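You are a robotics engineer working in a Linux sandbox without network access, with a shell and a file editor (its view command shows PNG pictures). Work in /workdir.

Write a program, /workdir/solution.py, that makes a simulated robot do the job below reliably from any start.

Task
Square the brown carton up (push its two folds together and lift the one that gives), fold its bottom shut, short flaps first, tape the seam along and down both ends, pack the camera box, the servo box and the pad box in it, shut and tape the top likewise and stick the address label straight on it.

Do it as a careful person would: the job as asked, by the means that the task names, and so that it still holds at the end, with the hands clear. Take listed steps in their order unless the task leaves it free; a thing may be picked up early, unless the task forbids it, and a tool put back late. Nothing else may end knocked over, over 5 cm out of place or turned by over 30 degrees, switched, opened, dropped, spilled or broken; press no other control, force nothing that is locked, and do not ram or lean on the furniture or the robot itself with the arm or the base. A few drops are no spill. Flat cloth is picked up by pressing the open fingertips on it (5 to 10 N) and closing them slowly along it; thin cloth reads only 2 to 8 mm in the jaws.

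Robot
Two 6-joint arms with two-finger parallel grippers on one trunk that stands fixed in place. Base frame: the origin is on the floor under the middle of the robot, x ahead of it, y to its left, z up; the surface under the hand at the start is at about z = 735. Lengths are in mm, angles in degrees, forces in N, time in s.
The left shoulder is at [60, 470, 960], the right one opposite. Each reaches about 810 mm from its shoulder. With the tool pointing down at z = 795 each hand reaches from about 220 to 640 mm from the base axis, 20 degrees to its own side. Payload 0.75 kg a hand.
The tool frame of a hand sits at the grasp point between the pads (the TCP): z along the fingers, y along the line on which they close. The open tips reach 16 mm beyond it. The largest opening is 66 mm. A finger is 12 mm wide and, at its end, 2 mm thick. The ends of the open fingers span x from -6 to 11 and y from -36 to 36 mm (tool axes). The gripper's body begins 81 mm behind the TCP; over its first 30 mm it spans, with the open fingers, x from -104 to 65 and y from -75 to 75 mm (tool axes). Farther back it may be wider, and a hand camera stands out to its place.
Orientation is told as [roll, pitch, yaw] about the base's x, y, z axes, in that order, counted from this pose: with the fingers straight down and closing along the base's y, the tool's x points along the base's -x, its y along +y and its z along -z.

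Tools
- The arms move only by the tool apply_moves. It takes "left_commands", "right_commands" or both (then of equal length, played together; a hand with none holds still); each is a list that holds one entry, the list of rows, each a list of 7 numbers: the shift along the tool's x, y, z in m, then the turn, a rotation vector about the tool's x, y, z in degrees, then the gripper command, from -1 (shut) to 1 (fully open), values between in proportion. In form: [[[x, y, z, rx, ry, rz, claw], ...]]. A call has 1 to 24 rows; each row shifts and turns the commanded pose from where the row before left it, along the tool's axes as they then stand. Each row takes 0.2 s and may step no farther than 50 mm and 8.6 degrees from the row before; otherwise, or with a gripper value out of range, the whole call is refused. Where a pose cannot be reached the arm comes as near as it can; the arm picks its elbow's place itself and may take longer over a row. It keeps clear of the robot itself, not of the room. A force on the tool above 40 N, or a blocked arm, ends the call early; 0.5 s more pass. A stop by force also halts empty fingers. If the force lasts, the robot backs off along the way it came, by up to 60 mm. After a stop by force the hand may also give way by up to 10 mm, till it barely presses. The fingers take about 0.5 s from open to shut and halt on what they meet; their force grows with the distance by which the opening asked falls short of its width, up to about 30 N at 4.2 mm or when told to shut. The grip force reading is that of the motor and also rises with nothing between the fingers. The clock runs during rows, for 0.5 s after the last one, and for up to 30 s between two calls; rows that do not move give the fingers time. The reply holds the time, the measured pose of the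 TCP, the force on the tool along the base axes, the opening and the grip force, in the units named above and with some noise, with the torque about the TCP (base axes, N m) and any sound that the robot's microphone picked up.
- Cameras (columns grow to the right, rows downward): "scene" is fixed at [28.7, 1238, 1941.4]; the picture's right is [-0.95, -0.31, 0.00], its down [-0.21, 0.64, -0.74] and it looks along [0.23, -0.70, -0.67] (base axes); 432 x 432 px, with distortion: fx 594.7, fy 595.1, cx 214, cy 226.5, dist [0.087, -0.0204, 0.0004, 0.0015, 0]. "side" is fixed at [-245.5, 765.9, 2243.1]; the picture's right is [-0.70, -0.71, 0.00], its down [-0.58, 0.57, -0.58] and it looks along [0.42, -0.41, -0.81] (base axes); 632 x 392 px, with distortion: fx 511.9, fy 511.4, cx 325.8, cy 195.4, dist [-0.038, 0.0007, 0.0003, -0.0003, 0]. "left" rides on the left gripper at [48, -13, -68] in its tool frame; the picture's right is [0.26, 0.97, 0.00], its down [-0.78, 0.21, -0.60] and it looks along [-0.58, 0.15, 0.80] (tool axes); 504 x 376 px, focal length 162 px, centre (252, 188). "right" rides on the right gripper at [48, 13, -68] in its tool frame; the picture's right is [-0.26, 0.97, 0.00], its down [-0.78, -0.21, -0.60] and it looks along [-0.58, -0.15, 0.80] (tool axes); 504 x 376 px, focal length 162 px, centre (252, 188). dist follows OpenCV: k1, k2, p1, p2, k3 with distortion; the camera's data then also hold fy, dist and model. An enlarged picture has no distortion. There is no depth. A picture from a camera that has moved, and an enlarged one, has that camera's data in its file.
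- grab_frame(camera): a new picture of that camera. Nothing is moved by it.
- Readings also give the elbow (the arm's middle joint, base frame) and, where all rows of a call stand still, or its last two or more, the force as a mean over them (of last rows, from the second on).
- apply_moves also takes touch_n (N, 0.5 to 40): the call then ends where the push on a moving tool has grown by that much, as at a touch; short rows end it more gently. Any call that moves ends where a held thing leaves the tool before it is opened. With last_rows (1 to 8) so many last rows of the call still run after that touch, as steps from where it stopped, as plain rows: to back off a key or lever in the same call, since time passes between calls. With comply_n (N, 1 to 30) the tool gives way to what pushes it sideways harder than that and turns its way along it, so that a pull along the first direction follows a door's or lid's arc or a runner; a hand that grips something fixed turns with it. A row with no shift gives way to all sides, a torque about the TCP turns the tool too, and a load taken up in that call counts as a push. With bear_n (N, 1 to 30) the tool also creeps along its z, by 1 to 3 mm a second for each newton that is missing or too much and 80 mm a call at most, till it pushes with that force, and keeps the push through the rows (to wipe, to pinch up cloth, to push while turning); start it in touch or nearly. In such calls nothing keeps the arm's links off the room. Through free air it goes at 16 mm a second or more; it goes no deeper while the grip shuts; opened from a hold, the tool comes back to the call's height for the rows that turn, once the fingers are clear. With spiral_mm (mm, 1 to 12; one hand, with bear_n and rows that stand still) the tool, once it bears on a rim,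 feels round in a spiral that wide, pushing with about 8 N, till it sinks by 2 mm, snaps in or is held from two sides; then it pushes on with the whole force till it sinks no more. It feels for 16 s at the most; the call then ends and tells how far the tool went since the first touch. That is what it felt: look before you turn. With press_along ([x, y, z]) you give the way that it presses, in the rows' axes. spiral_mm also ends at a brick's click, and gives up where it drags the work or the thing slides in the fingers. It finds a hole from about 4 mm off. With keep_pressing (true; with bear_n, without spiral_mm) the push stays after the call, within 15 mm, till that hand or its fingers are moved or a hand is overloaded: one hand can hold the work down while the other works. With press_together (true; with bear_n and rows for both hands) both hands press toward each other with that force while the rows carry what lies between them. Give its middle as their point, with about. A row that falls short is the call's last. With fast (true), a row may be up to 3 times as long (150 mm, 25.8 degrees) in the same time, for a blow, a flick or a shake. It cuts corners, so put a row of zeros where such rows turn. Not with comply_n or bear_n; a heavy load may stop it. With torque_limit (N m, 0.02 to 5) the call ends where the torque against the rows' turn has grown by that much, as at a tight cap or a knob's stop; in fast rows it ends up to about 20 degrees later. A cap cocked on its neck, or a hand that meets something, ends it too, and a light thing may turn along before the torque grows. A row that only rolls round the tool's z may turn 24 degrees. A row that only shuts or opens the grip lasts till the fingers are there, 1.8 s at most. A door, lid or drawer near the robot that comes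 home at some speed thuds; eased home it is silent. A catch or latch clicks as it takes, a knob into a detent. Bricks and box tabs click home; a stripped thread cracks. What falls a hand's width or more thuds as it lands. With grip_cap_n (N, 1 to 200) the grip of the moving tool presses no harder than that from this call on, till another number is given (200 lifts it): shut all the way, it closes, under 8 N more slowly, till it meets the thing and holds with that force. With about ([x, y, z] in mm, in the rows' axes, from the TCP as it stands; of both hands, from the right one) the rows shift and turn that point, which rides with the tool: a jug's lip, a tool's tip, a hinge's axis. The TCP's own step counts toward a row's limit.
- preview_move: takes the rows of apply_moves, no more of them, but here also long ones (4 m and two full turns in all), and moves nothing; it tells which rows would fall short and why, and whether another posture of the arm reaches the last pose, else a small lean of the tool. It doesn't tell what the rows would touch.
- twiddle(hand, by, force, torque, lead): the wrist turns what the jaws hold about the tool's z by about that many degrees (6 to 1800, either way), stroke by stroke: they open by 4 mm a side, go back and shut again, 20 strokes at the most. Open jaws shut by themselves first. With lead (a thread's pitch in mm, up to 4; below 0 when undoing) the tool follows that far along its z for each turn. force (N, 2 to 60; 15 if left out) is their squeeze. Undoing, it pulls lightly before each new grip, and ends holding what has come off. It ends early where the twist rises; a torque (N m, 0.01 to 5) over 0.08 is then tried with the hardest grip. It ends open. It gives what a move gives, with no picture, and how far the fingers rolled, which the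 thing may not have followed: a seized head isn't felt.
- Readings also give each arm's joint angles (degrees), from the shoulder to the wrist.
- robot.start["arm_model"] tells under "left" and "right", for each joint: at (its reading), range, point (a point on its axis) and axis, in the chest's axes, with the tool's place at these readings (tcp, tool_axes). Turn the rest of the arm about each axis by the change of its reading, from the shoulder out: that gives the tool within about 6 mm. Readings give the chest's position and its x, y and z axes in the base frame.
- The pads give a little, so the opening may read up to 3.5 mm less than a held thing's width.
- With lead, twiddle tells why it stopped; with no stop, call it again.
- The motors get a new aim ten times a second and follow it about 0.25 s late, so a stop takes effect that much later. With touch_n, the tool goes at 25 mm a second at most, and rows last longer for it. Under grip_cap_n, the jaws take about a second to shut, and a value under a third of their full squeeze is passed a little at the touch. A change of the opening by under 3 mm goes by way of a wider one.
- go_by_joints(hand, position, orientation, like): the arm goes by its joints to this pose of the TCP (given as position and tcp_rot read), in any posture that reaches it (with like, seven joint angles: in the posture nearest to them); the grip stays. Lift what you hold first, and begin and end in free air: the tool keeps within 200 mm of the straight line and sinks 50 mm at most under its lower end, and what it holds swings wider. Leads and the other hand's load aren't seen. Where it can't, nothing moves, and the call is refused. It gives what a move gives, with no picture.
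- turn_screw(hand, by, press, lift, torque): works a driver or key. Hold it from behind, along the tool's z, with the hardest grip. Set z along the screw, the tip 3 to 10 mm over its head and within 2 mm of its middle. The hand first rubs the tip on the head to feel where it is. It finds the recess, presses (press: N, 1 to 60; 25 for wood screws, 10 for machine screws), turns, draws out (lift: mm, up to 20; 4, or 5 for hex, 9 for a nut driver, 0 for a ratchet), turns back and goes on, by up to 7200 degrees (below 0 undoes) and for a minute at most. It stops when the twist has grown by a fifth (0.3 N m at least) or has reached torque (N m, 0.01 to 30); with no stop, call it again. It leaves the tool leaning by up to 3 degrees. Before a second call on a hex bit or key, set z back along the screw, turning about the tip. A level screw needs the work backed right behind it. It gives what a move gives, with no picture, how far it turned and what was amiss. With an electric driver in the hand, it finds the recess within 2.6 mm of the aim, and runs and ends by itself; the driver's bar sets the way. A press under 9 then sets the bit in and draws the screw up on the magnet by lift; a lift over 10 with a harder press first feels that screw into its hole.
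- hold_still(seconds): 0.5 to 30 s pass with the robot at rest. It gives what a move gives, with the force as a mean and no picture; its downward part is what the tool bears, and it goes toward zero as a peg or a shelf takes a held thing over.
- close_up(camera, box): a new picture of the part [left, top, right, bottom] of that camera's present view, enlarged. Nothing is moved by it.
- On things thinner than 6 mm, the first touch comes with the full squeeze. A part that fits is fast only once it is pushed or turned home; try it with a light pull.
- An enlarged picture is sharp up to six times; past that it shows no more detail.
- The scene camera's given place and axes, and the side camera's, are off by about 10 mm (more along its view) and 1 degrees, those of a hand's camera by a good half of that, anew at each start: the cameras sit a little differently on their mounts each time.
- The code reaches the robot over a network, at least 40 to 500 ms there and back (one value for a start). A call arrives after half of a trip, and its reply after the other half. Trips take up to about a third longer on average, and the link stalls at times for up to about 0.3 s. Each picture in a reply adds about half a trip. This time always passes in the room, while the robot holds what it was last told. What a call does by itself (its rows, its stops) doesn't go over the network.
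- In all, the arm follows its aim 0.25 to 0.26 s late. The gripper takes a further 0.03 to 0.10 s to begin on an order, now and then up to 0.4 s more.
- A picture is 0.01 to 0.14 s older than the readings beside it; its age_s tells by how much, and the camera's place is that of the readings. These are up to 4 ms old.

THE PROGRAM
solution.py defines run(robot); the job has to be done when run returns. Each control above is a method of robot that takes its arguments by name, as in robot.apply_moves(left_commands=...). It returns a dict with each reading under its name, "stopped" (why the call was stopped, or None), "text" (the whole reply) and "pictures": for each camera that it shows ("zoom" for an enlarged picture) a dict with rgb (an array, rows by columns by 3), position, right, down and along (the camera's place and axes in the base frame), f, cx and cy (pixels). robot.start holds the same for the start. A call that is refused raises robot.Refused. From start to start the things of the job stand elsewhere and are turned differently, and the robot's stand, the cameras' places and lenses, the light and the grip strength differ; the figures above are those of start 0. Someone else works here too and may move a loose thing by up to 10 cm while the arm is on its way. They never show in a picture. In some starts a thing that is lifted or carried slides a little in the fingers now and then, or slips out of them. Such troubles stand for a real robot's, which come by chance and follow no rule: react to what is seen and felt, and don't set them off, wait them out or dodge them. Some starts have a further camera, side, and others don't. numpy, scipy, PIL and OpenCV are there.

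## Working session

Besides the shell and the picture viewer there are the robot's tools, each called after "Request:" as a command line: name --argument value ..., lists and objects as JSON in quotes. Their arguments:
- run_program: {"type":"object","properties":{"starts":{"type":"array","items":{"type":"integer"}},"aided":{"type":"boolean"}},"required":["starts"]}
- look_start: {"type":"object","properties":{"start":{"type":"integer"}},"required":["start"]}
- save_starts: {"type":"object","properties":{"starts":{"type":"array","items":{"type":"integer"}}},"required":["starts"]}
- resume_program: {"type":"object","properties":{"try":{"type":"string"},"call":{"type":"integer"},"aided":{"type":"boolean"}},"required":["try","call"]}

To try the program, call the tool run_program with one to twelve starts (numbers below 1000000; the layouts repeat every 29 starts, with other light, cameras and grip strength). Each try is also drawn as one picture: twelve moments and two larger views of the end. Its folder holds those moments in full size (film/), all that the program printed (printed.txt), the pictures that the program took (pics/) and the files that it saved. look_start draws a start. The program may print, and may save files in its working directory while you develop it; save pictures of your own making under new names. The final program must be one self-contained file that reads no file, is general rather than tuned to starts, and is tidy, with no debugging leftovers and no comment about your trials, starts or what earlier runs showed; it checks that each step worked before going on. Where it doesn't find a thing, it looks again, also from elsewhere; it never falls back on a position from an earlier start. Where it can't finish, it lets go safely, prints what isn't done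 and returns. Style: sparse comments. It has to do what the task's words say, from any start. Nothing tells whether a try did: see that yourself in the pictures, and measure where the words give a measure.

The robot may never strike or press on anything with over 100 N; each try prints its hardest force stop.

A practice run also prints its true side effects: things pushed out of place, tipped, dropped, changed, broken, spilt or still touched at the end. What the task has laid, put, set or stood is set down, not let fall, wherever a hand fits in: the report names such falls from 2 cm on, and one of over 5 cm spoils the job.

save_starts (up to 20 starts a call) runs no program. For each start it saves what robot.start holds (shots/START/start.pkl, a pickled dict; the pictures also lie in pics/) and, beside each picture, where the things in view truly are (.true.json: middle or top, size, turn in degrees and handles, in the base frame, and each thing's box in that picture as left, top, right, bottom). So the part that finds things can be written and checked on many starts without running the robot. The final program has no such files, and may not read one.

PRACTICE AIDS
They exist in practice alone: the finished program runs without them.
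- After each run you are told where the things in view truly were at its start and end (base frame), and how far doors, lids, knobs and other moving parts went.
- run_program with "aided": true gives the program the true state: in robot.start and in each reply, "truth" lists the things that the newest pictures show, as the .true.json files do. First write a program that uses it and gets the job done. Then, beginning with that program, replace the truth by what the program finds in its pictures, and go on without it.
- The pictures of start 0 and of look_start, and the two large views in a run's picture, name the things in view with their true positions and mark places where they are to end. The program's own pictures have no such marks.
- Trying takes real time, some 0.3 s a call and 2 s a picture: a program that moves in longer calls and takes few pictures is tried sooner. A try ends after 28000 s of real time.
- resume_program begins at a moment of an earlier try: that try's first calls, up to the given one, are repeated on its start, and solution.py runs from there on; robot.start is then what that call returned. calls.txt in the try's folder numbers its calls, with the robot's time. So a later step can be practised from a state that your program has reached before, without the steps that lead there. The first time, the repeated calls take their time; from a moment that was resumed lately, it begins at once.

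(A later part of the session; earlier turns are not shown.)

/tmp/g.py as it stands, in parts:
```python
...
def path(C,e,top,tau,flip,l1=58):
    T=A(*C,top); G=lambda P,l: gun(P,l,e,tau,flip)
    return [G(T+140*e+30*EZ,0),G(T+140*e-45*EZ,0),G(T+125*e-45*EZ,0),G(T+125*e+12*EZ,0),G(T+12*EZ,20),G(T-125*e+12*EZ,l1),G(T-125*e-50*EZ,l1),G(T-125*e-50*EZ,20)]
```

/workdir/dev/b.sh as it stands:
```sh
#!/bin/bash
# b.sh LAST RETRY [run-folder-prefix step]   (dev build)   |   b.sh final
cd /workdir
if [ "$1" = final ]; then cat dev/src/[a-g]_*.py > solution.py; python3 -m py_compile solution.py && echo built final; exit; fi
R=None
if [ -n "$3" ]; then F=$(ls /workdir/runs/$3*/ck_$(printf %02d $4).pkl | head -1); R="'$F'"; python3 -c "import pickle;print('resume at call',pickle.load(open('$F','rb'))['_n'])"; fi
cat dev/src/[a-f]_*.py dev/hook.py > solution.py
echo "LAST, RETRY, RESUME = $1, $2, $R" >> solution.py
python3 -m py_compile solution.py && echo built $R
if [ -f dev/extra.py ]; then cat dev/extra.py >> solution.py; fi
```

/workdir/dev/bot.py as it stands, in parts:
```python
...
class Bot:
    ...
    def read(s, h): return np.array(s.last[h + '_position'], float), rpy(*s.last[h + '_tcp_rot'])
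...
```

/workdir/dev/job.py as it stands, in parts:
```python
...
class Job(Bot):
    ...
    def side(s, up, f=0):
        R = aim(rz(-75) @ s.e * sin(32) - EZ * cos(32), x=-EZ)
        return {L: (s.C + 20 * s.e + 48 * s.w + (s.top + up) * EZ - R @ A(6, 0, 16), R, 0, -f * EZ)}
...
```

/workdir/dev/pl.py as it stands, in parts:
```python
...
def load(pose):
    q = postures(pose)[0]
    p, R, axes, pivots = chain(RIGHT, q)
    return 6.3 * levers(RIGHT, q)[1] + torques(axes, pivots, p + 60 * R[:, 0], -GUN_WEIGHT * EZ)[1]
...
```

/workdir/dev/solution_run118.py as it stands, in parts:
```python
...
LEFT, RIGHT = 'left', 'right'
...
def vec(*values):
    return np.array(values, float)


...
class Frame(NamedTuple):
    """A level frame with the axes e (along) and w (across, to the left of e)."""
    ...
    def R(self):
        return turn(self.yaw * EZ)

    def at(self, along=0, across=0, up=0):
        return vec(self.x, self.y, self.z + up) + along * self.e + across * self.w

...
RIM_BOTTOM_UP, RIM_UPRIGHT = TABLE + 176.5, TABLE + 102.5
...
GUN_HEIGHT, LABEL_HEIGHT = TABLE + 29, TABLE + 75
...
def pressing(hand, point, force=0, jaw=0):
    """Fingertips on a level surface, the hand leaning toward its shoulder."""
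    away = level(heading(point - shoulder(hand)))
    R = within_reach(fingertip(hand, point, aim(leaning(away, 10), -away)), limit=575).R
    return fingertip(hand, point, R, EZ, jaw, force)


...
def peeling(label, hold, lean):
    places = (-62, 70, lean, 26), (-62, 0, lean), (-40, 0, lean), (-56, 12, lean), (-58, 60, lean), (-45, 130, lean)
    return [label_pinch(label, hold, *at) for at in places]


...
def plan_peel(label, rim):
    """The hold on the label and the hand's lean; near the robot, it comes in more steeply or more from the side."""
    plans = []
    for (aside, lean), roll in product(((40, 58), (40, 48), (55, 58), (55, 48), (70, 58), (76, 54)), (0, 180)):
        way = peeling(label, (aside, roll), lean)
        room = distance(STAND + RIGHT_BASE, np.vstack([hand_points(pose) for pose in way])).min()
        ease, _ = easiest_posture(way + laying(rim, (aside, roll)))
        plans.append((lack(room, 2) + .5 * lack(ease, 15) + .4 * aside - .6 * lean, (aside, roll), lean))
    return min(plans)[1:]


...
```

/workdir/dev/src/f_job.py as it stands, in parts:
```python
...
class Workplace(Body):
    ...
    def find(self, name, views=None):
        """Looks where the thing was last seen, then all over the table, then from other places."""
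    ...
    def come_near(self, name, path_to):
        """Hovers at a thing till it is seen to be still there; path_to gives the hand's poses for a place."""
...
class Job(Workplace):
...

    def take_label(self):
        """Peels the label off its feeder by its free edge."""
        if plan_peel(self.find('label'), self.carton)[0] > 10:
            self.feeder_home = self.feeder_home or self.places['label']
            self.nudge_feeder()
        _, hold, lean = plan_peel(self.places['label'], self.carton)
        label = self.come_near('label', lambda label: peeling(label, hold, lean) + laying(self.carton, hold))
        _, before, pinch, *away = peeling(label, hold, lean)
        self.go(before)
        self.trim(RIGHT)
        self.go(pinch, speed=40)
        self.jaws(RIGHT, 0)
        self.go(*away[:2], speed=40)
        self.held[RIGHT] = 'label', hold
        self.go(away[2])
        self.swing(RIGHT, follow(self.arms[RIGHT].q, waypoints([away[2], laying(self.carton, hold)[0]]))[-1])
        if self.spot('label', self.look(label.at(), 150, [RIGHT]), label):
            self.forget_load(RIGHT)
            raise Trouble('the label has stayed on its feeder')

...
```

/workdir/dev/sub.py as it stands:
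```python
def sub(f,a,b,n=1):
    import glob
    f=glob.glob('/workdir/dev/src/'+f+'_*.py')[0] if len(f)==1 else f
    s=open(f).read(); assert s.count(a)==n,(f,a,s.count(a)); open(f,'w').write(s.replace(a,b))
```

```bash
cd /workdir; grep -n "def pry" -A62 dev/src/f_job.py; grep -n "def fold_short_flaps" -A40 dev/src/f_job.py; grep -n "'carton': Kind" -B2 -A3 dev/src/d_poses.py; grep -n "def flat_carton\|^FLAT\|def carton_parts\|def spot" -A14 dev/src/*.py | head -90; tail -32 runs/119_start55/calls.txt | cut -c1-150 | head -5; ls -la --time-style=full-iso runs/119_start*/film.png
```

```text
342:    def pry(self, hand, squeeze):
343-        """Pushes the folds together and, if the one on this hand's side gives, lifts it."""
344-        self.make_room()
345-        flat, stop = self.carton if hand == RIGHT else self.carton.shifted(SHORT, 0, 180), OTHER[hand]
346-        apart = [stopping(flat, stop, 0, -18), lifting(flat, hand, 2.5).moved(30 * flat.e)]
347-        above = [pose.moved(55 * EZ) for pose in apart]
348-        opening = [[stopping(flat, stop, 0, squeeze), lifting(flat, hand, angle)] for angle in (2.5, *range(5, 41, 5))]
349-        rise = [[stopping(flat, stop, angle), lifting(flat, hand, angle)] for angle in range(45, 96, 5)]
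350-        self.approach_both(above, apart, rise[-1])
351-        if not self.find('carton').near(self.carton, 5, 2):
352-            return
353-        self.go([pose.moved(10 * EZ) for pose in apart], speed=60)
354-        self.trim(*SIDE)
355-        self.go(apart, *opening, speed=28)
356-        x, support = fit(self.look(flat.at(75, 0, 50), 300), lying_carton, CARTON_LOOK, (*flat[:3], 36), (4, 4, 2, 15))
357-        if x[3] < 20 or support.max() < .4:
358-            self.go(*opening[::-1], apart, above, speed=60)
359-            self.rest()
360-            self.review()
361-            return
362-        self.go(*rise, speed=80)
363-        self.carton = flat._replace(yaw=self.carton.yaw)
364-        self.wait(4)
365-        self.go(*rise[:0:-1], [stopping(flat, stop, 50, -20), lifting(flat, hand, 35)], speed=80)
366-        self.go([above[0], lifting(flat, hand, 35).moved(50 * flat.e)])
367-        self.rest()
368-        self.locate_lying(90 + 45 * SIDE[hand], 90 + 65 * SIDE[hand], 90 + 88 * SIDE[hand])
369-
370-    def bend_past_square(self):
371-        """Bends the open tube so far that it springs back to square."""
372-        hand = RIGHT if self.shear < 90 else LEFT
373-        flat, stop, start = self.carton.shifted(0, 0, 180 * (hand == LEFT)), OTHER[hand], 85 - abs(self.shear - 90)
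374-        slant = easiest((0, -.2, .2, .7), lambda slant: [[straddling(flat, hand, slant, a)] for a in (start, 70, 92)])
375-        apart = [stopping(flat, stop, start, -22, 5), straddling(flat, hand, slant, start, off=45)]
376-        rise = [[stopping(flat, stop, angle, -5, 5), straddling(flat, hand, slant, angle, sink)]
377-                for angle, sink in np.linspace((start, 0), (92, 10), 10)]
378-        over = [shearing(flat, stop, angle, 0, force) for angle, force in np.linspace((92, 12), (self.overfold, 5), 9)]
379-        away = rise[-1][0].moved(25 * EZ - 60 * flat.e)
380-        self.come_to_carton([apart[0].moved(50 * EZ), apart[0], rise[-1][0], away, over[0], over[-1]],
381-                            [apart[1].moved(20 * EZ), apart[1], rise[-1][1]])
382-        self.go([apart[0].moved(8 * EZ), apart[1]], speed=80)
383-        self.trim(stop)
384-        self.go(apart, *rise, straddling(flat, hand, slant, 92, 14, 13), speed=60)
385-        self.go(away, away.moved(150 * EZ), shearing(flat, stop, 92, 30), shearing(flat, stop, 92, 10))
386-        self.go(shearing(flat, stop, 92, 1), over[0], speed=30)
387-        self.go(*[straddling(flat, hand, slant, 92, 14, off=off).opened(66) for off in (0, 0, 70)], speed=80)
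388-        self.go(*over, speed=60)
389-        self.wait(8)
390-        self.go(*[shearing(flat, stop, *at) for at in np.linspace((self.overfold, 0), (100, 12), 7)], speed=50)
391-        self.go(shearing(flat, stop, 100, 70))
392-        self.rest()
393-        self.locate_lying(90, 70, 110, self.shear)
394-        self.overfold = np.clip(self.overfold + (self.shear - 90) * SIDE[hand], 120, 150)
395-
396-    def square(self):
397-        for hand, squeeze in (RIGHT, 7), (RIGHT, 10), (RIGHT, 13), (LEFT, 7), (RIGHT, 13), (LEFT, 13), (RIGHT, 13):
398-            if abs(self.shear - 90) < 5:
399-                return
400-            if sin(self.shear) < .4:
401-                self.pry(hand, squeeze)
402-            else:
403-                self.bend_past_square()
404-        raise Trouble('the carton does not stay square')
440:    def fold_short_flaps(self):
441-        """Bends each in while the other hand backs the carton, then both well past level, so that they stay down."""
442-        if self.carton.z == RIM_UPRIGHT:
443-            self.go_to_station(20, 7)
444-        rim, before = self.carton, self.flaps
445-
446-        def both(*at):
447-            return [tucking(rim, hand, *at) for hand in SIDE]
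448-
449-        deep = [both(*at) for at in ((33, 0), (24, -22), (18, -34), (12, -42))]
450-        self.come_to_carton(*zip(both(-42, 95, 22), both(-25, -8, 22), both(10, 50, 22), *deep))
451-        for hand in RIGHT, LEFT:
452-            backing = [tucking(rim, OTHER[hand], *at, 22) for at in ((-30, 60), (-25, -8), (-6, -8))]
453-            self.go([tucking(rim, hand, -30, 55, 22), backing[0]], *backing[1:], speed=80)
454-            self.go(*[tucking(rim, hand, *at) for at in ((10, 50, 22), (32, 25), (33, 0))], speed=50)
455-            self.go([tucking(rim, hand, 15, 70, 22), backing[1]], [tucking(rim, hand, -30, 70, 22), backing[0]],
456-                    speed=100)
457-        self.go(both(0, 70), both(33, 50), deep[0], speed=80)
458-        self.go(*deep[1:], speed=40)
459-        self.wait(13)
460-        self.go(both(30, -5), both(20, 95), speed=100)
461-        self.rest()
462-        self.locate(*[(before[0], one, before[2], other) for one, other in ((86, 86), (15, 86), (86, 15))], before)
463-        if min(self.flaps[1::2]) < 55:
464-            raise Trouble('a short flap still stands')
465-
466-    def go_to_station(self, mm=10, degrees=4):
467-        """Slides and turns the carton by a long flap."""
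468-        goal = self.station._replace(z=self.carton.z)
469-        for _ in range(3):
470-            rim, flap = self.carton, self.flaps[2]
471-            if flap > 25 or rim.near(goal, mm, degrees) and rim.x > min(goal.x - 6, self.bench.edge + 62):
472-                return
473-            way = [pinching(rim.toward(goal, t), flap, 2, 0) for t in np.linspace(0, 1, 8)]
474-            self.come_to_carton([pinching(rim, flap, 70, 44), *way])
475-            self.go(pinching(rim, flap, 0, 44), speed=80)
476-            self.jaws(LEFT, 0)
477-            self.go(*way, speed=80)
478-            self.jaws(LEFT, 40)
479-            self.go(pinching(goal, flap, 70, 40))
480-            self.carton = goal
28-FLAT = placed(lying_carton((0, 0, 0, 2)), np.eye(3), -TABLE * EZ)
29-FLAT_BULK = [upright(block(377, 253, 12, 25), 75, 0, 6)]
30:KINDS = {'carton': Kind([FLAT], FLAT_BULK, TABLE, FLAT_LOOK, range(-176, 0, 8), LEFT),
31-         'tape gun': Kind([GUN_RED], GUN_BODY, GUN_HEIGHT, GUN_LOOK, range(-180, 180, 10), RIGHT),
32-         **{name: fallen_kind(*lie) for name, lie in LIES.items()},
33-         'label': Kind([LABEL], FEEDER, LABEL_HEIGHT, LABEL_LOOK, range(-90, 90, 10), RIGHT),
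dev/src/b_vision.py:178:FLAT_LOOK = Look(brown, brown, blue)
dev/src/b_vision.py-179-CARTON_LOOK = Look(brown, brown, neither(brown, black))
dev/src/b_vision.py-180-GUN_LOOK = Look(red, red, neither(red, black))
dev/src/b_vision.py-181-FALLEN_LOOK = Look(red, either(rosy, brown), neither(rosy, brown))
dev/src/b_vision.py-182-HELD_GUN = [(GUN_HANDLE + [part], Look(colour, colour, neither(colour, glare)))
dev/src/b_vision.py-183-            for part, colour in ((GUN_HUB, rosy), (GUN_REEL, either(rosy, brown)))]
dev/src/b_vision.py-184-LABEL_LOOK = Look(white, white, neither(white))
dev/src/b_vision.py-185-BOX_LOOKS = {name: Look(colour, either(colour, white), either(blue, brown))
dev/src/b_vision.py-186-             for name, colour in zip(BOXES, (teal, purple, red))}
dev/src/b_vision.py-187-
dev/src/b_vision.py-188-
dev/src/b_vision.py-189-# ---------------------------------------------------------------- vision
dev/src/b_vision.py-190-
dev/src/b_vision.py-191-FIXED_ERRORS = [12, 12, 12, 1, 1, 1]
dev/src/b_vision.py-192-ARM_ERRORS = [5, 5, 5, .6, .6, .6, .8, .6, .5, 3, 1.5, 3]
--
dev/src/d_poses.py:28:FLAT = placed(lying_carton((0, 0, 0, 2)), np.eye(3), -TABLE * EZ)
dev/src/d_poses.py:29:FLAT_BULK = [upright(block(377, 253, 12, 25), 75, 0, 6)]
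dev/src/d_poses.py-30-KINDS = {'carton': Kind([FLAT], FLAT_BULK, TABLE, FLAT_LOOK, range(-176, 0, 8), LEFT),
dev/src/d_poses.py-31-         'tape gun': Kind([GUN_RED], GUN_BODY, GUN_HEIGHT, GUN_LOOK, range(-180, 180, 10), RIGHT),
dev/src/d_poses.py-32-         **{name: fallen_kind(*lie) for name, lie in LIES.items()},
dev/src/d_poses.py-33-         'label': Kind([LABEL], FEEDER, LABEL_HEIGHT, LABEL_LOOK, range(-90, 90, 10), RIGHT),
dev/src/d_poses.py-34-         **{name: box_kind(name, *size) for name, size in BOXES.items()}}
dev/src/d_poses.py-35-
dev/src/d_poses.py-36-
dev/src/d_poses.py-37-def put(parts, frame):
dev/src/d_poses.py-38-    return placed(parts, frame.R, frame.at())
dev/src/d_poses.py-39-
dev/src/d_poses.py-40-
dev/src/d_poses.py-41-class Bench:
dev/src/d_poses.py-42-    """The room that things take up. Till it is mapped, the table counts as full."""
dev/src/d_poses.py-43-
--
dev/src/f_job.py:76:    def spot(self, name, views, guess=None):
dev/src/f_job.py-77-        return self.sight(name, views, guess)[1]
dev/src/f_job.py-78-
dev/src/f_job.py-79-    def find(self, name, views=None):
dev/src/f_job.py-80-        """Looks where the thing was last seen, then all over the table, then from other places."""
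dev/src/f_job.py-81-        hand, known = KINDS[name].hand, self.places.get(name)
dev/src/f_job.py-82-        place = known and self.spot(name, self.look(known.at(), 320 if name == 'carton' else 190, [hand]), known)
dev/src/f_job.py-83-        place = place or self.spot(name, views or self.look(MIDDLE, 750, [hand]))
dev/src/f_job.py-84-        for x, y in (340, 340), (300, 500), (440, 200), (300, 150), (480, 440):
dev/src/f_job.py-85-            if not place:
dev/src/f_job.py-86-                self.approach(lookout(hand, x, y))
dev/src/f_job.py-87-                place = self.spot(name, self.look(MIDDLE, 750, [hand]))
dev/src/f_job.py-88-        if not place:
dev/src/f_job.py-89-            raise Trouble(f'the {name} is nowhere to be seen')
dev/src/f_job.py-90-        return self.note(name, place)
672 886.7 s go_by_joints
673 888.3 s apply_moves
674 890.1 s go_by_joints
675 891.8 s apply_moves
676 891.9 s grab_frame
-rw-r--r-- 1 agent agent 1176422 1970-01-01 00:00:00.000000000 +0000 runs/119_start39/film.png
-rw-r--r-- 1 agent agent 1127997 1970-01-01 00:00:00.000000000 +0000 runs/119_start41/film.png
-rw-r--r-- 1 agent agent 1145446 1970-01-01 00:00:00.000000000 +0000 runs/119_start44/film.png
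-rw-r--r-- 1 agent agent 1196927 1970-01-01 00:00:00.000000000 +0000 runs/119_start48/film.png
-rw-r--r-- 1 agent agent 1138556 1970-01-01 00:00:00.000000000 +0000 runs/119_start49/film.png
-rw-r--r-- 1 agent agent 1214276 1970-01-01 00:00:00.000000000 +0000 runs/119_start50/film.png
-rw-r--r-- 1 agent agent 1175062 1970-01-01 00:00:00.000000000 +0000 runs/119_start51/film.png
-rw-r--r-- 1 agent agent 1163004 1970-01-01 00:00:00.000000000 +0000 runs/119_start55/film.png
-rw-r--r-- 1 agent agent 1185127 1970-01-01 00:00:00.000000000 +0000 runs/119_start64/film.png
-rw-r--r-- 1 agent agent 1147620 1970-01-01 00:00:00.000000000 +0000 runs/119_start67/film.png
```

View /workdir/runs/119_start64/film.png

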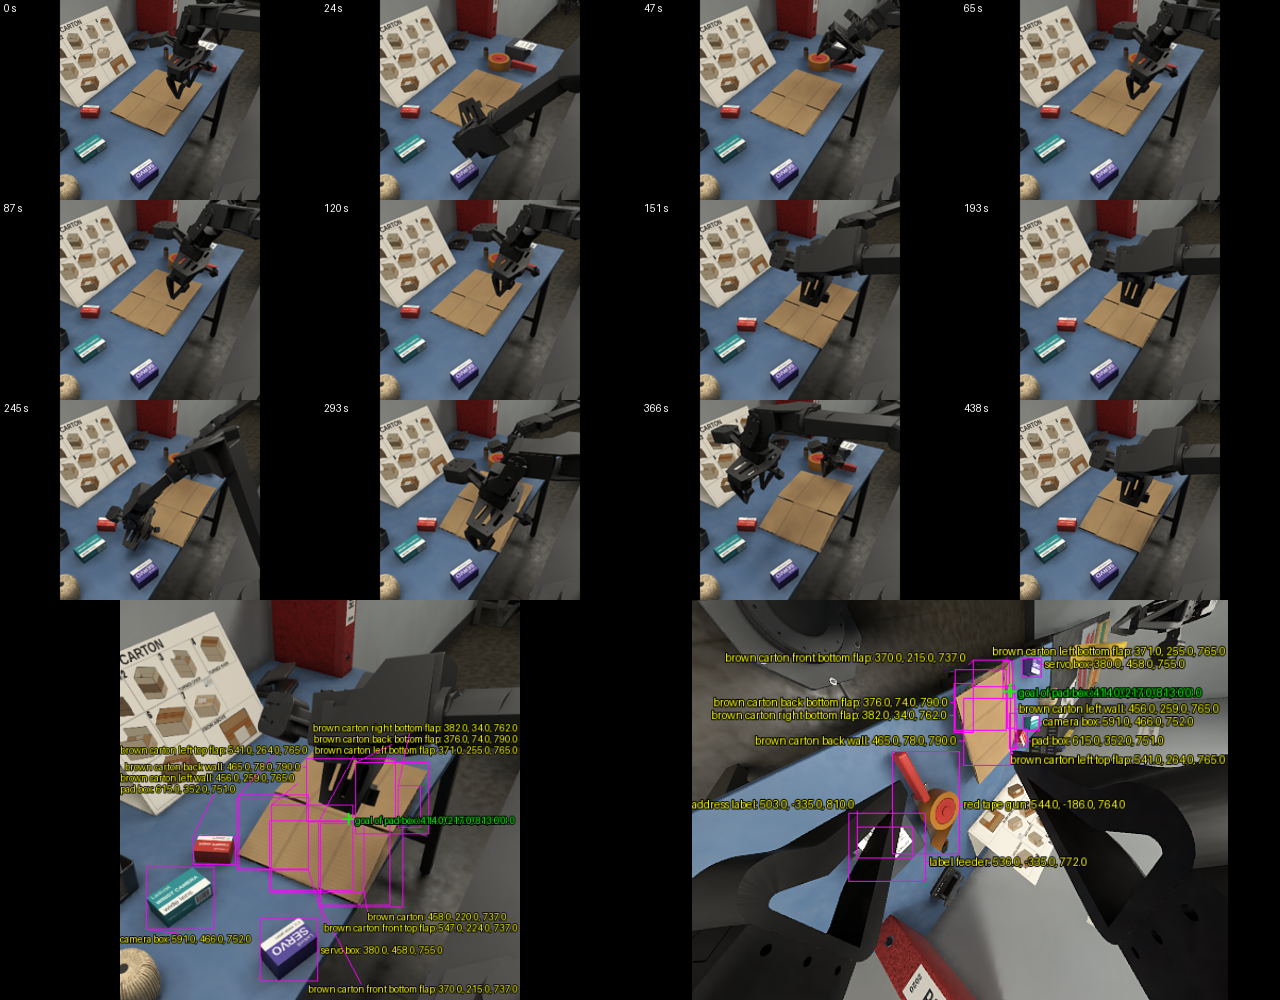

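View /workdir/runs/119_start39/film.png

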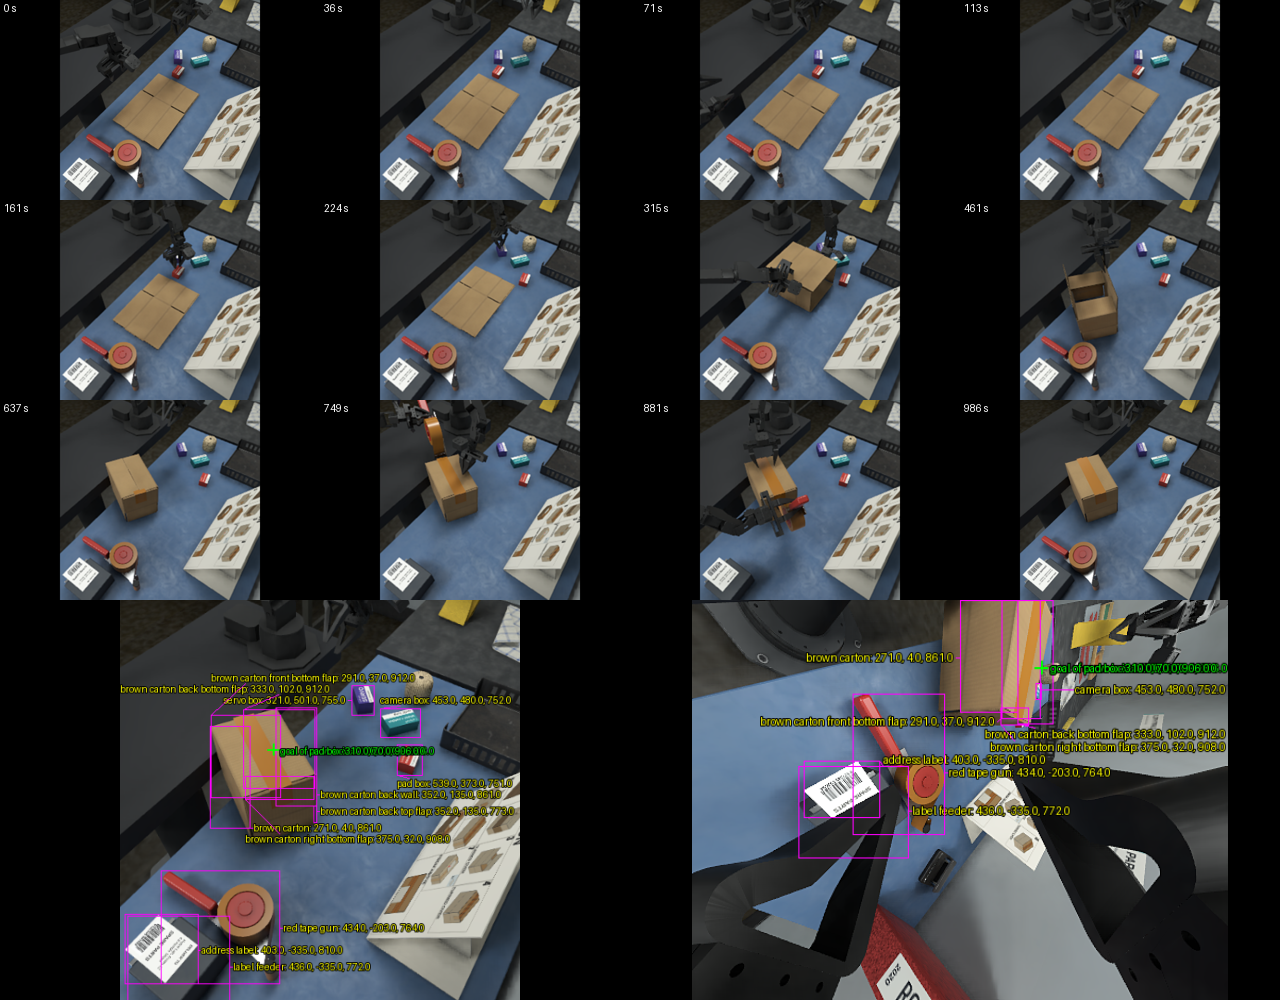

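View /workdir/runs/119_start50/film.png

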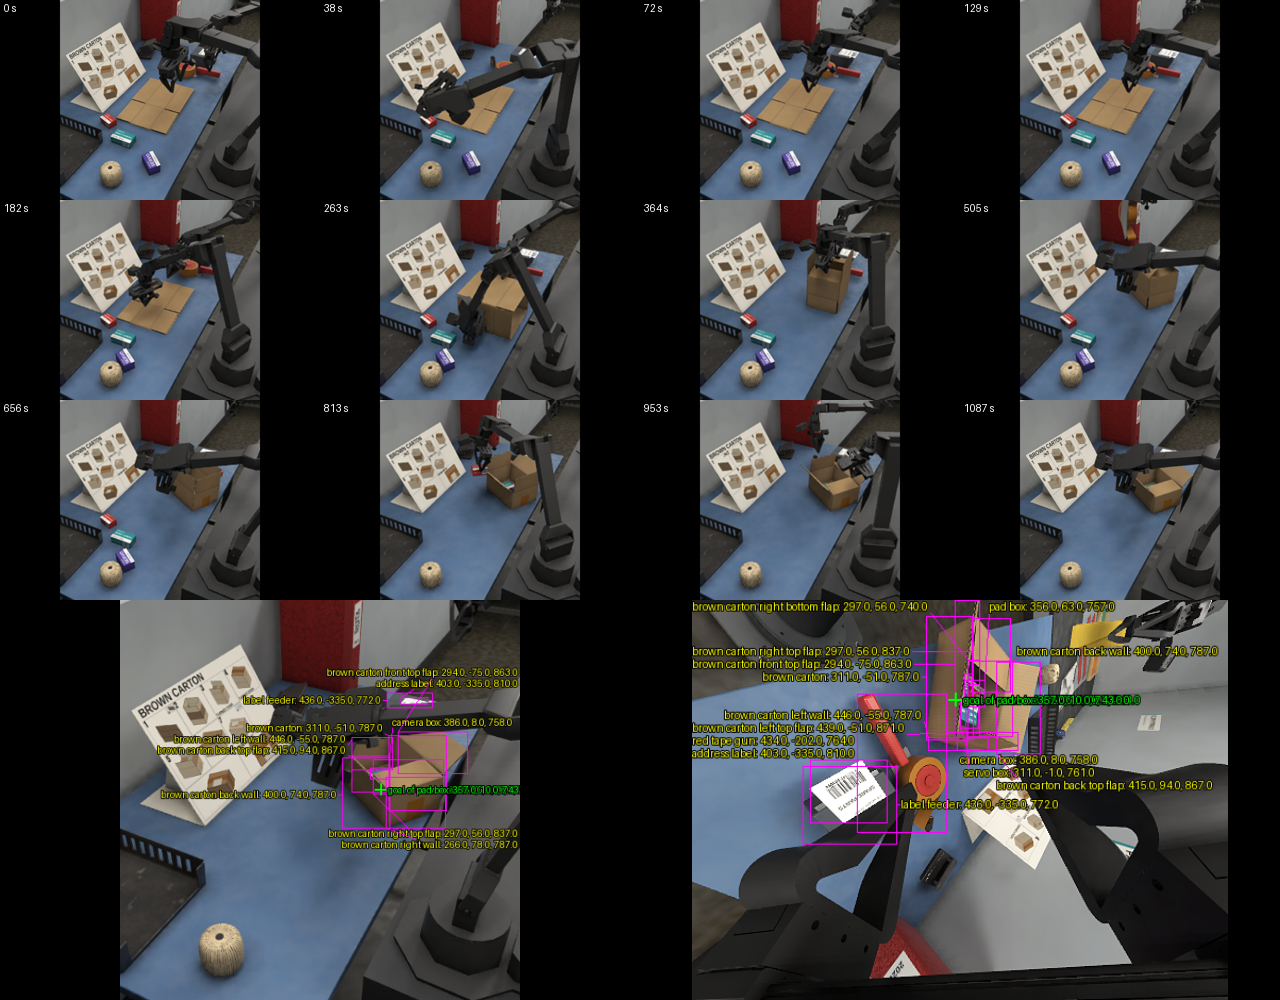

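```bash
cd /workdir; python3 - <<'EOF'
from PIL import Image
ims=[Image.open(f'runs/119_start{s}/film.png').convert('RGB') for s in (41,44,48,49,51,67)]
W=Image.new('RGB',(1500,1000))
import glob
for i,(s,im) in enumerate(zip((41,44,48,49,51,67),ims)):
    f=sorted(glob.glob(f'runs/119_start{s}/film/*'))
    g=[x for x in f if 'scene' in x] or f
    W.paste(Image.open(g[-1]).convert('RGB').resize((500,500),Image.LANCZOS),(i%3*500,i//3*500))
print(f)
W.save('/tmp/ends119.png')
EOF
sed -n '600,704p' runs/119_start55/calls.txt | cut -c1-60 | awk '{printf "%s | ",$0}'; ls runs/119_start55/pics | tail -30; grep -n "def review" -A26 dev/src/f_job.py; grep -n "def locate_lying" -A16 dev/src/f_job.py
```

```text
['runs/119_start67/film/00_0s.png', 'runs/119_start67/film/01_36s.png', 'runs/119_start67/film/02_88s.png', 'runs/119_start67/film/03_136s.png', 'runs/119_start67/film/04_214s.png', 'runs/119_start67/film/05_295s.png', 'runs/119_start67/film/06_461s.png', 'runs/119_start67/film/07_635s.png', 'runs/119_start67/film/08_784s.png', 'runs/119_start67/film/09_919s.png', 'runs/119_start67/film/10_1135s.png', 'runs/119_start67/film/11_1273s.png']
600 821.2 s apply_moves | 601 822.2 s apply_moves | 602 823.4 s apply_moves | 603 824.4 s apply_moves | 604 825.3 s apply_moves | 605 827.4 s apply_moves | 606 829.3 s go_by_joints | 607 831.1 s apply_moves | 608 836.1 s apply_moves | 609 841.5 s apply_moves | 610 843.2 s apply_moves | 611 843.3 s grab_frame | 612 845.1 s apply_moves | 613 847.6 s apply_moves | 614 848.4 s apply_moves | 615 850.0 s apply_moves | 616 851.5 s apply_moves | 617 853.0 s go_by_joints | 618 854.5 s go_by_joints | 619 856.1 s apply_moves | 620 856.2 s grab_frame | 621 856.2 s grab_frame | 622 856.3 s close_up | 623 856.4 s close_up | 624 856.7 s grab_frame |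 625 856.8 s grab_frame | 626 856.9 s close_up | 627 857.0 s close_up | 628 857.2 s grab_frame | 629 857.3 s grab_frame | 630 857.3 s close_up | 631 857.4 s close_up | 632 857.6 s grab_frame | 633 857.7 s close_up | 634 857.8 s close_up | 635 859.7 s apply_moves | 636 861.5 s go_by_joints | 637 861.5 s grab_frame | 638 861.6 s close_up | 639 861.7 s close_up | 640 862.7 s apply_moves | 641 865.0 s apply_moves | 642 866.0 s apply_moves | 643 867.5 s apply_moves | 644 868.5 s go_by_joints | 645 870.1 s apply_moves | 646 871.9 s go_by_joints | 647 873.8 s apply_moves | 648 873.9 s grab_frame | 649 874.0 s grab_frame | 650 874.1 s close_up | 651 874.1 s close_up | 652 874.9 s grab_frame | 653 875.0 s grab_frame | 654 875.1 s close_up | 655 875.2 s close_up | 656 875.4 s grab_frame | 657 875.5 s grab_frame | 658 875.6 s close_up | 659 875.6 s close_up | 660 875.8 s grab_frame | 661 875.9 s close_up | 662 876.0 s close_up | 663 877.9 s apply_moves | 664 879.7 s go_by_joints | 665 879.8 s grab_frame | 666 879.8 s close_up | 667 879.9 s close_up | 668 880.9 s apply_moves | 669 883.1 s apply_moves | 670 884.1 s apply_moves | 671 885.7 s apply_moves | 672 886.7 s go_by_joints | 673 888.3 s apply_moves | 674 890.1 s go_by_joints | 675 891.8 s apply_moves | 676 891.9 s grab_frame | 677 892.0 s grab_frame | 678 892.1 s close_up | 679 892.1 s close_up | 680 892.9 s grab_frame | 681 893.0 s grab_frame | 682 893.1 s close_up | 683 893.2 s close_up | 684 893.4 s grab_frame | 685 893.5 s grab_frame | 686 893.5 s close_up | 687 893.6 s close_up | 688 893.8 s grab_frame | 689 893.9 s close_up | 690 894.0 s close_up | 691 895.9 s apply_moves | 692 897.7 s go_by_joints | 693 897.7 s grab_frame | 694 897.8 s close_up | 695 897.9 s close_up | 696 898.9 s apply_moves | 697 901.1 s apply_moves |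 698 902.1 s apply_moves | 699 903.6 s apply_moves | 700 904.6 s go_by_joints | 701 906.2 s apply_moves | 702 908.0 s go_by_joints | 703 909.8 s apply_moves | 733_zoom.json
733_zoom.png
734_left.json
734_left.png
735_right.json
735_right.png
736_zoom.json
736_zoom.png
737_zoom.json
737_zoom.png
738_left.json
738_left.png
739_right.json
739_right.png
740_zoom.json
740_zoom.png
741_zoom.json
741_zoom.png
742_right.json
742_right.png
743_zoom.json
743_zoom.png
744_zoom.json
744_zoom.png
748_right.json
748_right.png
749_zoom.json
749_zoom.png
750_zoom.json
750_zoom.png
134:    def review(self):
135-        """Sees how the carton lies or stands after a mishap."""
136-        if self.carton.z > TABLE:
137-            self.locate(self.flaps, OPEN, TUCKED, SPRUNG, SHUT, SPREAD)
138-            return
139-        self.locate_lying(self.shear, 2, 45, 90, 135)
140-        if sin(self.shear) < .4:
141-            self.find('carton')
142-
143-    def come_to_carton(self, *paths):
144-        """Brings each hand to the beginning of its path, and sees that the carton is still where it was."""
145-        was = self.carton
146-        parts = placed(self.bench.bulk['carton'], was.R.T, -was.R.T @ was.at())
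147-        for path in paths:
148-            self.approach(*path)
149-        x, support = fit(self.look(was._replace(z=TABLE + 90).at(), 300), lambda x: put(parts, Frame(*x, was.z)),
150-                         CARTON_LOOK, was[:3], (15, 15, 6), (28, 16, 8, 4))
151-        if support.max() < .3 or not was.near(Frame(*x), 10, 4):
152-            self.rest()
153-            self.review()
154-            if not self.carton.near(was, 6, 3):
155-                raise Trouble('the carton has been moved')
156-            for path in paths:
157-                self.approach(*path)
158-
159-    def check_hold(self, hand):
160-        if self.opening(hand) < 12:
121:    def locate_lying(self, *shears):
122-        x = self.fit_carton(lying_carton, [[shear] for shear in shears], (20, 20, 8, 15), TABLE + 70)
123-        self.carton, self.shear = Frame(*x[:3]), x[3]
124-        return self.carton
125-
126-    def locate(self, *states):
127-        """The standing carton's rim; states are the flap angles that it may have."""
128-        rim = self.carton.z
129-        x = self.fit_carton(lambda x: standing_carton(x, rim), [(90, *flaps) for flaps in states or [self.flaps]],
130-                            (15, 15, 6, 1.5, 8, 8, 8, 8), rim - 40)
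131-        self.carton, self.flaps = Frame(*x[:3], rim), x[4:]
132-        return self.carton
133-
134-    def review(self):
135-        """Sees how the carton lies or stands after a mishap."""
136-        if self.carton.z > TABLE:
137-            self.locate(self.flaps, OPEN, TUCKED, SPRUNG, SHUT, SPREAD)
```

View /tmp/ends119.png

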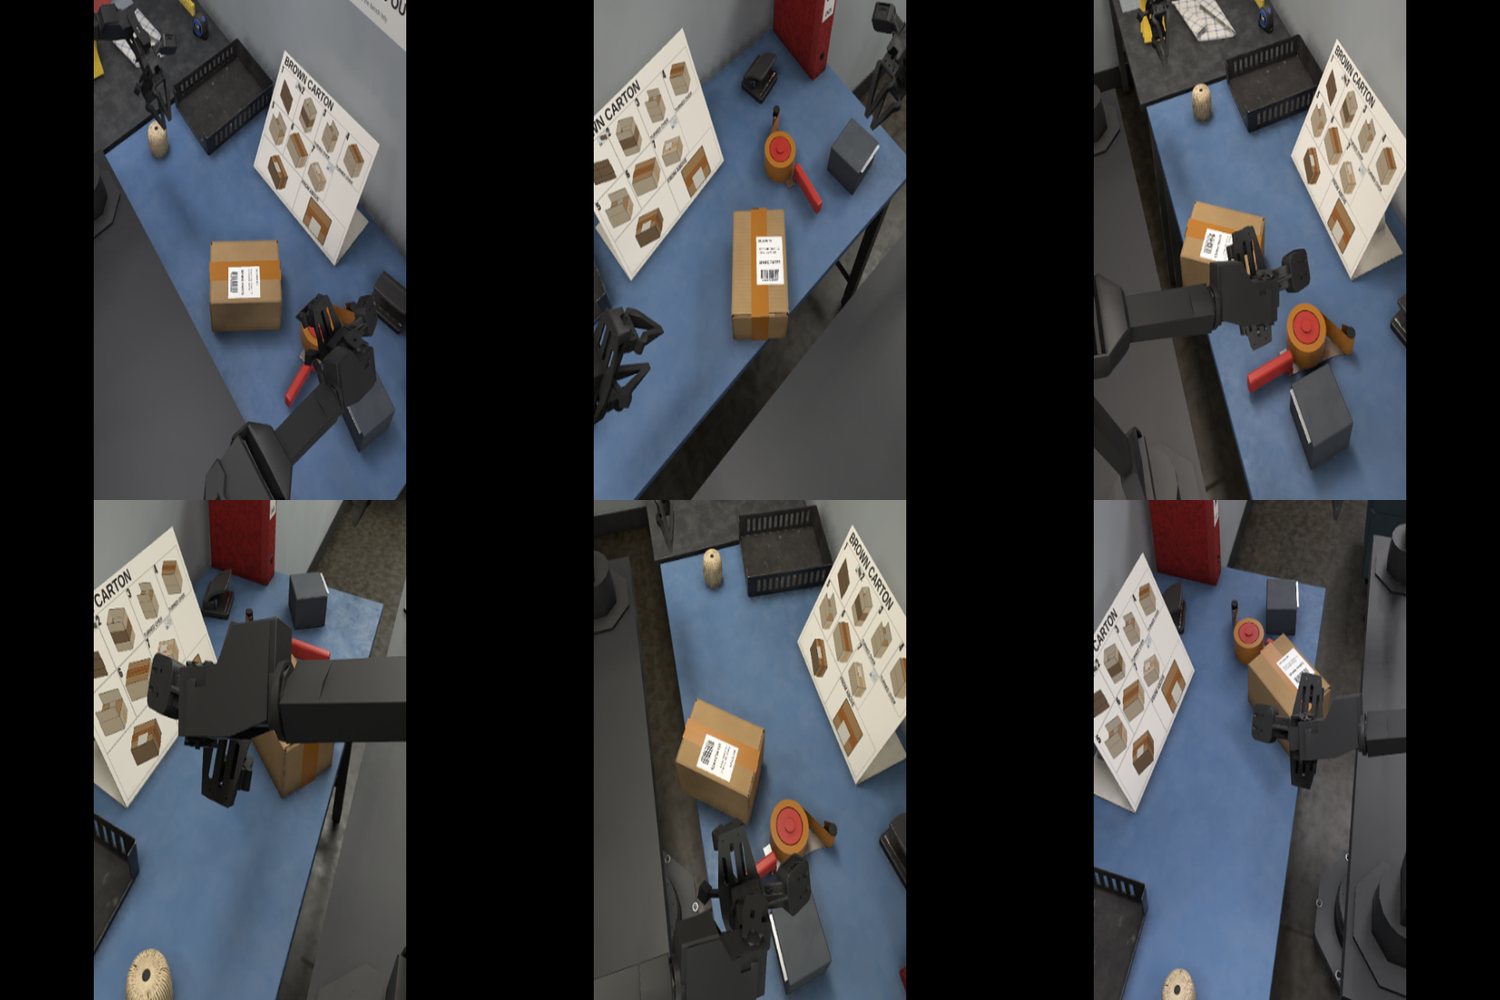

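View /workdir/runs/119_start55/film.png

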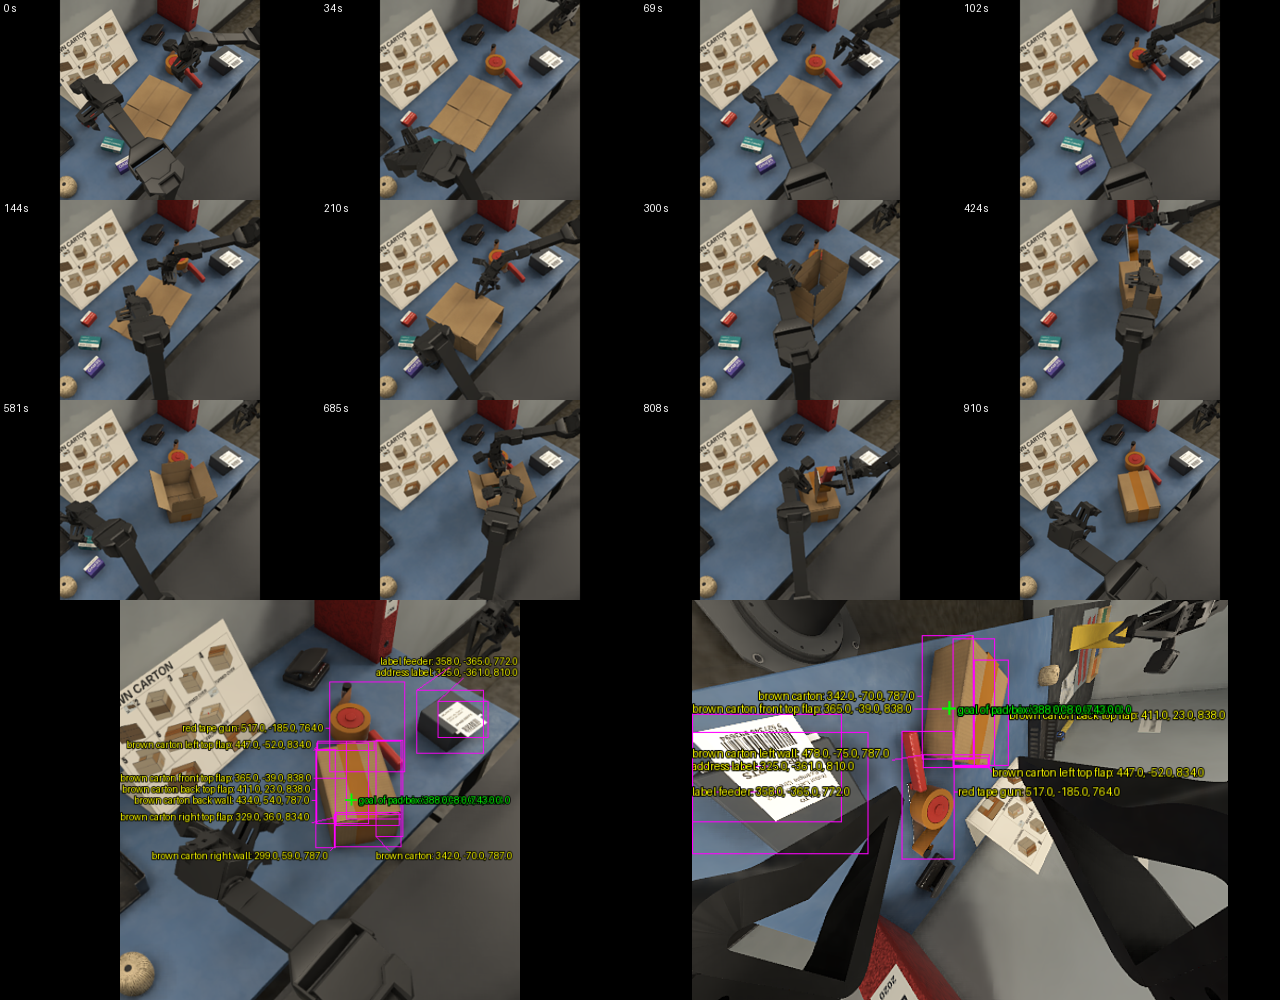

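```bash
cd /workdir; python3 - <<'EOF'
import json
for n in (742,748):
    d=json.load(open(f'runs/119_start55/pics/{n}_right.json')); print(n,d.get('position'),d.get('along'))
import sys;sys.path.insert(0,'dev')
from pl import *
L=Frame(325,-361,-6,LABEL_HEIGHT); rim=Frame(388,-8,-37,RIM_UPRIGHT)
c,hold,lean=plan_peel(L,rim); print('cost',c)
for name,p in (('push',pressing(RIGHT,L.at(68,0,60))),('peel',peeling(L,hold,lean)[0])):
    print(name,'camera',p.p+p.R@vec(48,13,-68),p.R@vec(-.58,-.15,.8))
EOF
diff dev/solution_run118.py solution.py
```

```text
742 [280.3, -360.1, 1093.8] [0.6405, 0.4809, -0.5987]
748 [330.0, -373.6, 944.3] [0.7374, 0.0591, -0.6728]
cost 25.026239464209148
push camera [ 332.03 -373.07  945.71] [ 0.72  0.06 -0.69]
peel camera [ 211.7  -419.98  928.41] [ 0.59  0.58 -0.57]
1194a1195
>             twist = lack(postures(gripping(place))[0][5] % 360, 192)
1197c1198,1199
<             self.costs.append((far > 0) * (4 + .15 * far + .1 * abs(yaw) + crowding ** 2) + extra_cost(place, far))
---
>             self.costs.append((far > 0) * (4 + .15 * far + .1 * abs(yaw) + crowding ** 2 + 10 * twist)
>                               + extra_cost(place, far))
1326c1328
<     """The hold on the label and the hand's lean; near the robot, it comes in more steeply or more from the side."""
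---
>     """A cost, the hold on the label and the hand's lean; near the robot, it comes in more steeply or from the side."""
1333c1335
<     return min(plans)[1:]
---
>     return min(plans)
1502,1507c1504,1511
<         fits = [fit([view], lambda x: placed(placed(parts, *grip.slid(*x)), tool.R, tool.p), look,
<                     (along, 0, pitch, 0), (6, 3, 6, 1), (12, 8, 4, 2, 1))
<                 for (parts, look), (along, pitch) in product(HELD_GUN, SLIPS)]
<         x, support = max(fits, key=lambda f: f[1][0] - .003 * abs(f[0][2]))
<         if support[0] > .35 and np.abs(x[:3]).max() > 1.2:
<             grip = grip.slid(*x[:3])
---
>         for guess in grip, GUN_GRIPPED:
>             fits = [fit([view], lambda x: placed(placed(parts, *guess.slid(*x)), tool.R, tool.p), look,
>                         (along, 0, pitch, 0), (6, 3, 6, 1), (12, 8, 4, 2, 1))
>                     for (parts, look), (along, pitch) in product(HELD_GUN, SLIPS)]
>             x, support = max(fits, key=lambda f: f[1][0] - .003 * abs(f[0][2]))
>             if support[0] > .35:
>                 grip = guess.slid(*x[:3]) if np.abs(x[:3]).max() > 1.2 else guess
>                 break
1515c1519
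<         self.station = self.gun_home = self.gun_rest = None
---
>         self.station = self.gun_home = self.gun_rest = self.feeder_home = None
2172a2177,2186
>     def nudge_feeder(self):
>         """Draws a feeder that stands too near the robot a little way out, with the fingertips behind the label."""
>         def press(place, up, force=0):
>             return pressing(RIGHT, place.at(68, 0, up), force)
> 
>         goal = self.feeder_home._replace(x=self.feeder_home.x + 36)
>         room = self.bench.gap(edge_points(put(FEEDER, goal)), 'label').min()
>         if room > 0 and self.places['label'].near(self.feeder_home, 8, 10):
>             self.slide('label', goal, press, 20)
> 
2175c2189,2192
<         hold, lean = plan_peel(self.find('label'), self.carton)
---
>         if plan_peel(self.find('label'), self.carton)[0] > 10:
>             self.feeder_home = self.feeder_home or self.places['label']
>             self.nudge_feeder()
>         _, hold, lean = plan_peel(self.places['label'], self.carton)
```

```bash
cd /workdir; cp solution.py dev/solution_run119.py; cat > /tmp/fix2.py <<'EOF'
import sys; sys.path.insert(0,'dev')
from sub import sub
sub('e', '''    """A cost, the hold on the label and the hand's lean; near the robot, it comes in more steeply or from the side."""''',
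 '''    """The hold on the label and the hand's lean; near the robot, it comes in more steeply or more from the side."""''')
sub('e', """.4 * aside - .6 * lean, (aside, roll), lean))
    return min(plans)
""", """.4 * aside - .6 * lean, (aside, roll), lean))
    return min(plans)[1:]
""")
s=open('dev/src/f_job.py').read()
a=s.index("    def nudge_feeder"); b=s.index("        label = self.come_near('label'")
s=s[:a]+'''    def take_label(self):
        """Peels the label off its feeder by its free edge."""
        hold, lean = plan_peel(self.find('label'), self.carton)
'''+s[b:]
s=s.replace("self.gun_rest = self.feeder_home = None","self.gun_rest = None")
open('dev/src/f_job.py','w').write(s)
EOF
python3 /tmp/fix2.py; dev/b.sh final; python3 -c "import solution; print('imports', callable(solution.run))"; diff dev/solution_run118.py solution.py; grep -n "open(\|truth\|pickle\|feeder_home" solution.py; awk 'length>120' solution.py
```

```text
built final
imports True
1194a1195
>             twist = lack(postures(gripping(place))[0][5] % 360, 192)
1197c1198,1199
<             self.costs.append((far > 0) * (4 + .15 * far + .1 * abs(yaw) + crowding ** 2) + extra_cost(place, far))
---
>             self.costs.append((far > 0) * (4 + .15 * far + .1 * abs(yaw) + crowding ** 2 + 10 * twist)
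>                               + extra_cost(place, far))
1502,1507c1504,1511
<         fits = [fit([view], lambda x: placed(placed(parts, *grip.slid(*x)), tool.R, tool.p), look,
<                     (along, 0, pitch, 0), (6, 3, 6, 1), (12, 8, 4, 2, 1))
<                 for (parts, look), (along, pitch) in product(HELD_GUN, SLIPS)]
<         x, support = max(fits, key=lambda f: f[1][0] - .003 * abs(f[0][2]))
<         if support[0] > .35 and np.abs(x[:3]).max() > 1.2:
<             grip = grip.slid(*x[:3])
---
>         for guess in grip, GUN_GRIPPED:
>             fits = [fit([view], lambda x: placed(placed(parts, *guess.slid(*x)), tool.R, tool.p), look,
>                         (along, 0, pitch, 0), (6, 3, 6, 1), (12, 8, 4, 2, 1))
>                     for (parts, look), (along, pitch) in product(HELD_GUN, SLIPS)]
>             x, support = max(fits, key=lambda f: f[1][0] - .003 * abs(f[0][2]))
>             if support[0] > .35:
>                 grip = guess.slid(*x[:3]) if np.abs(x[:3]).max() > 1.2 else guess
>                 break
```

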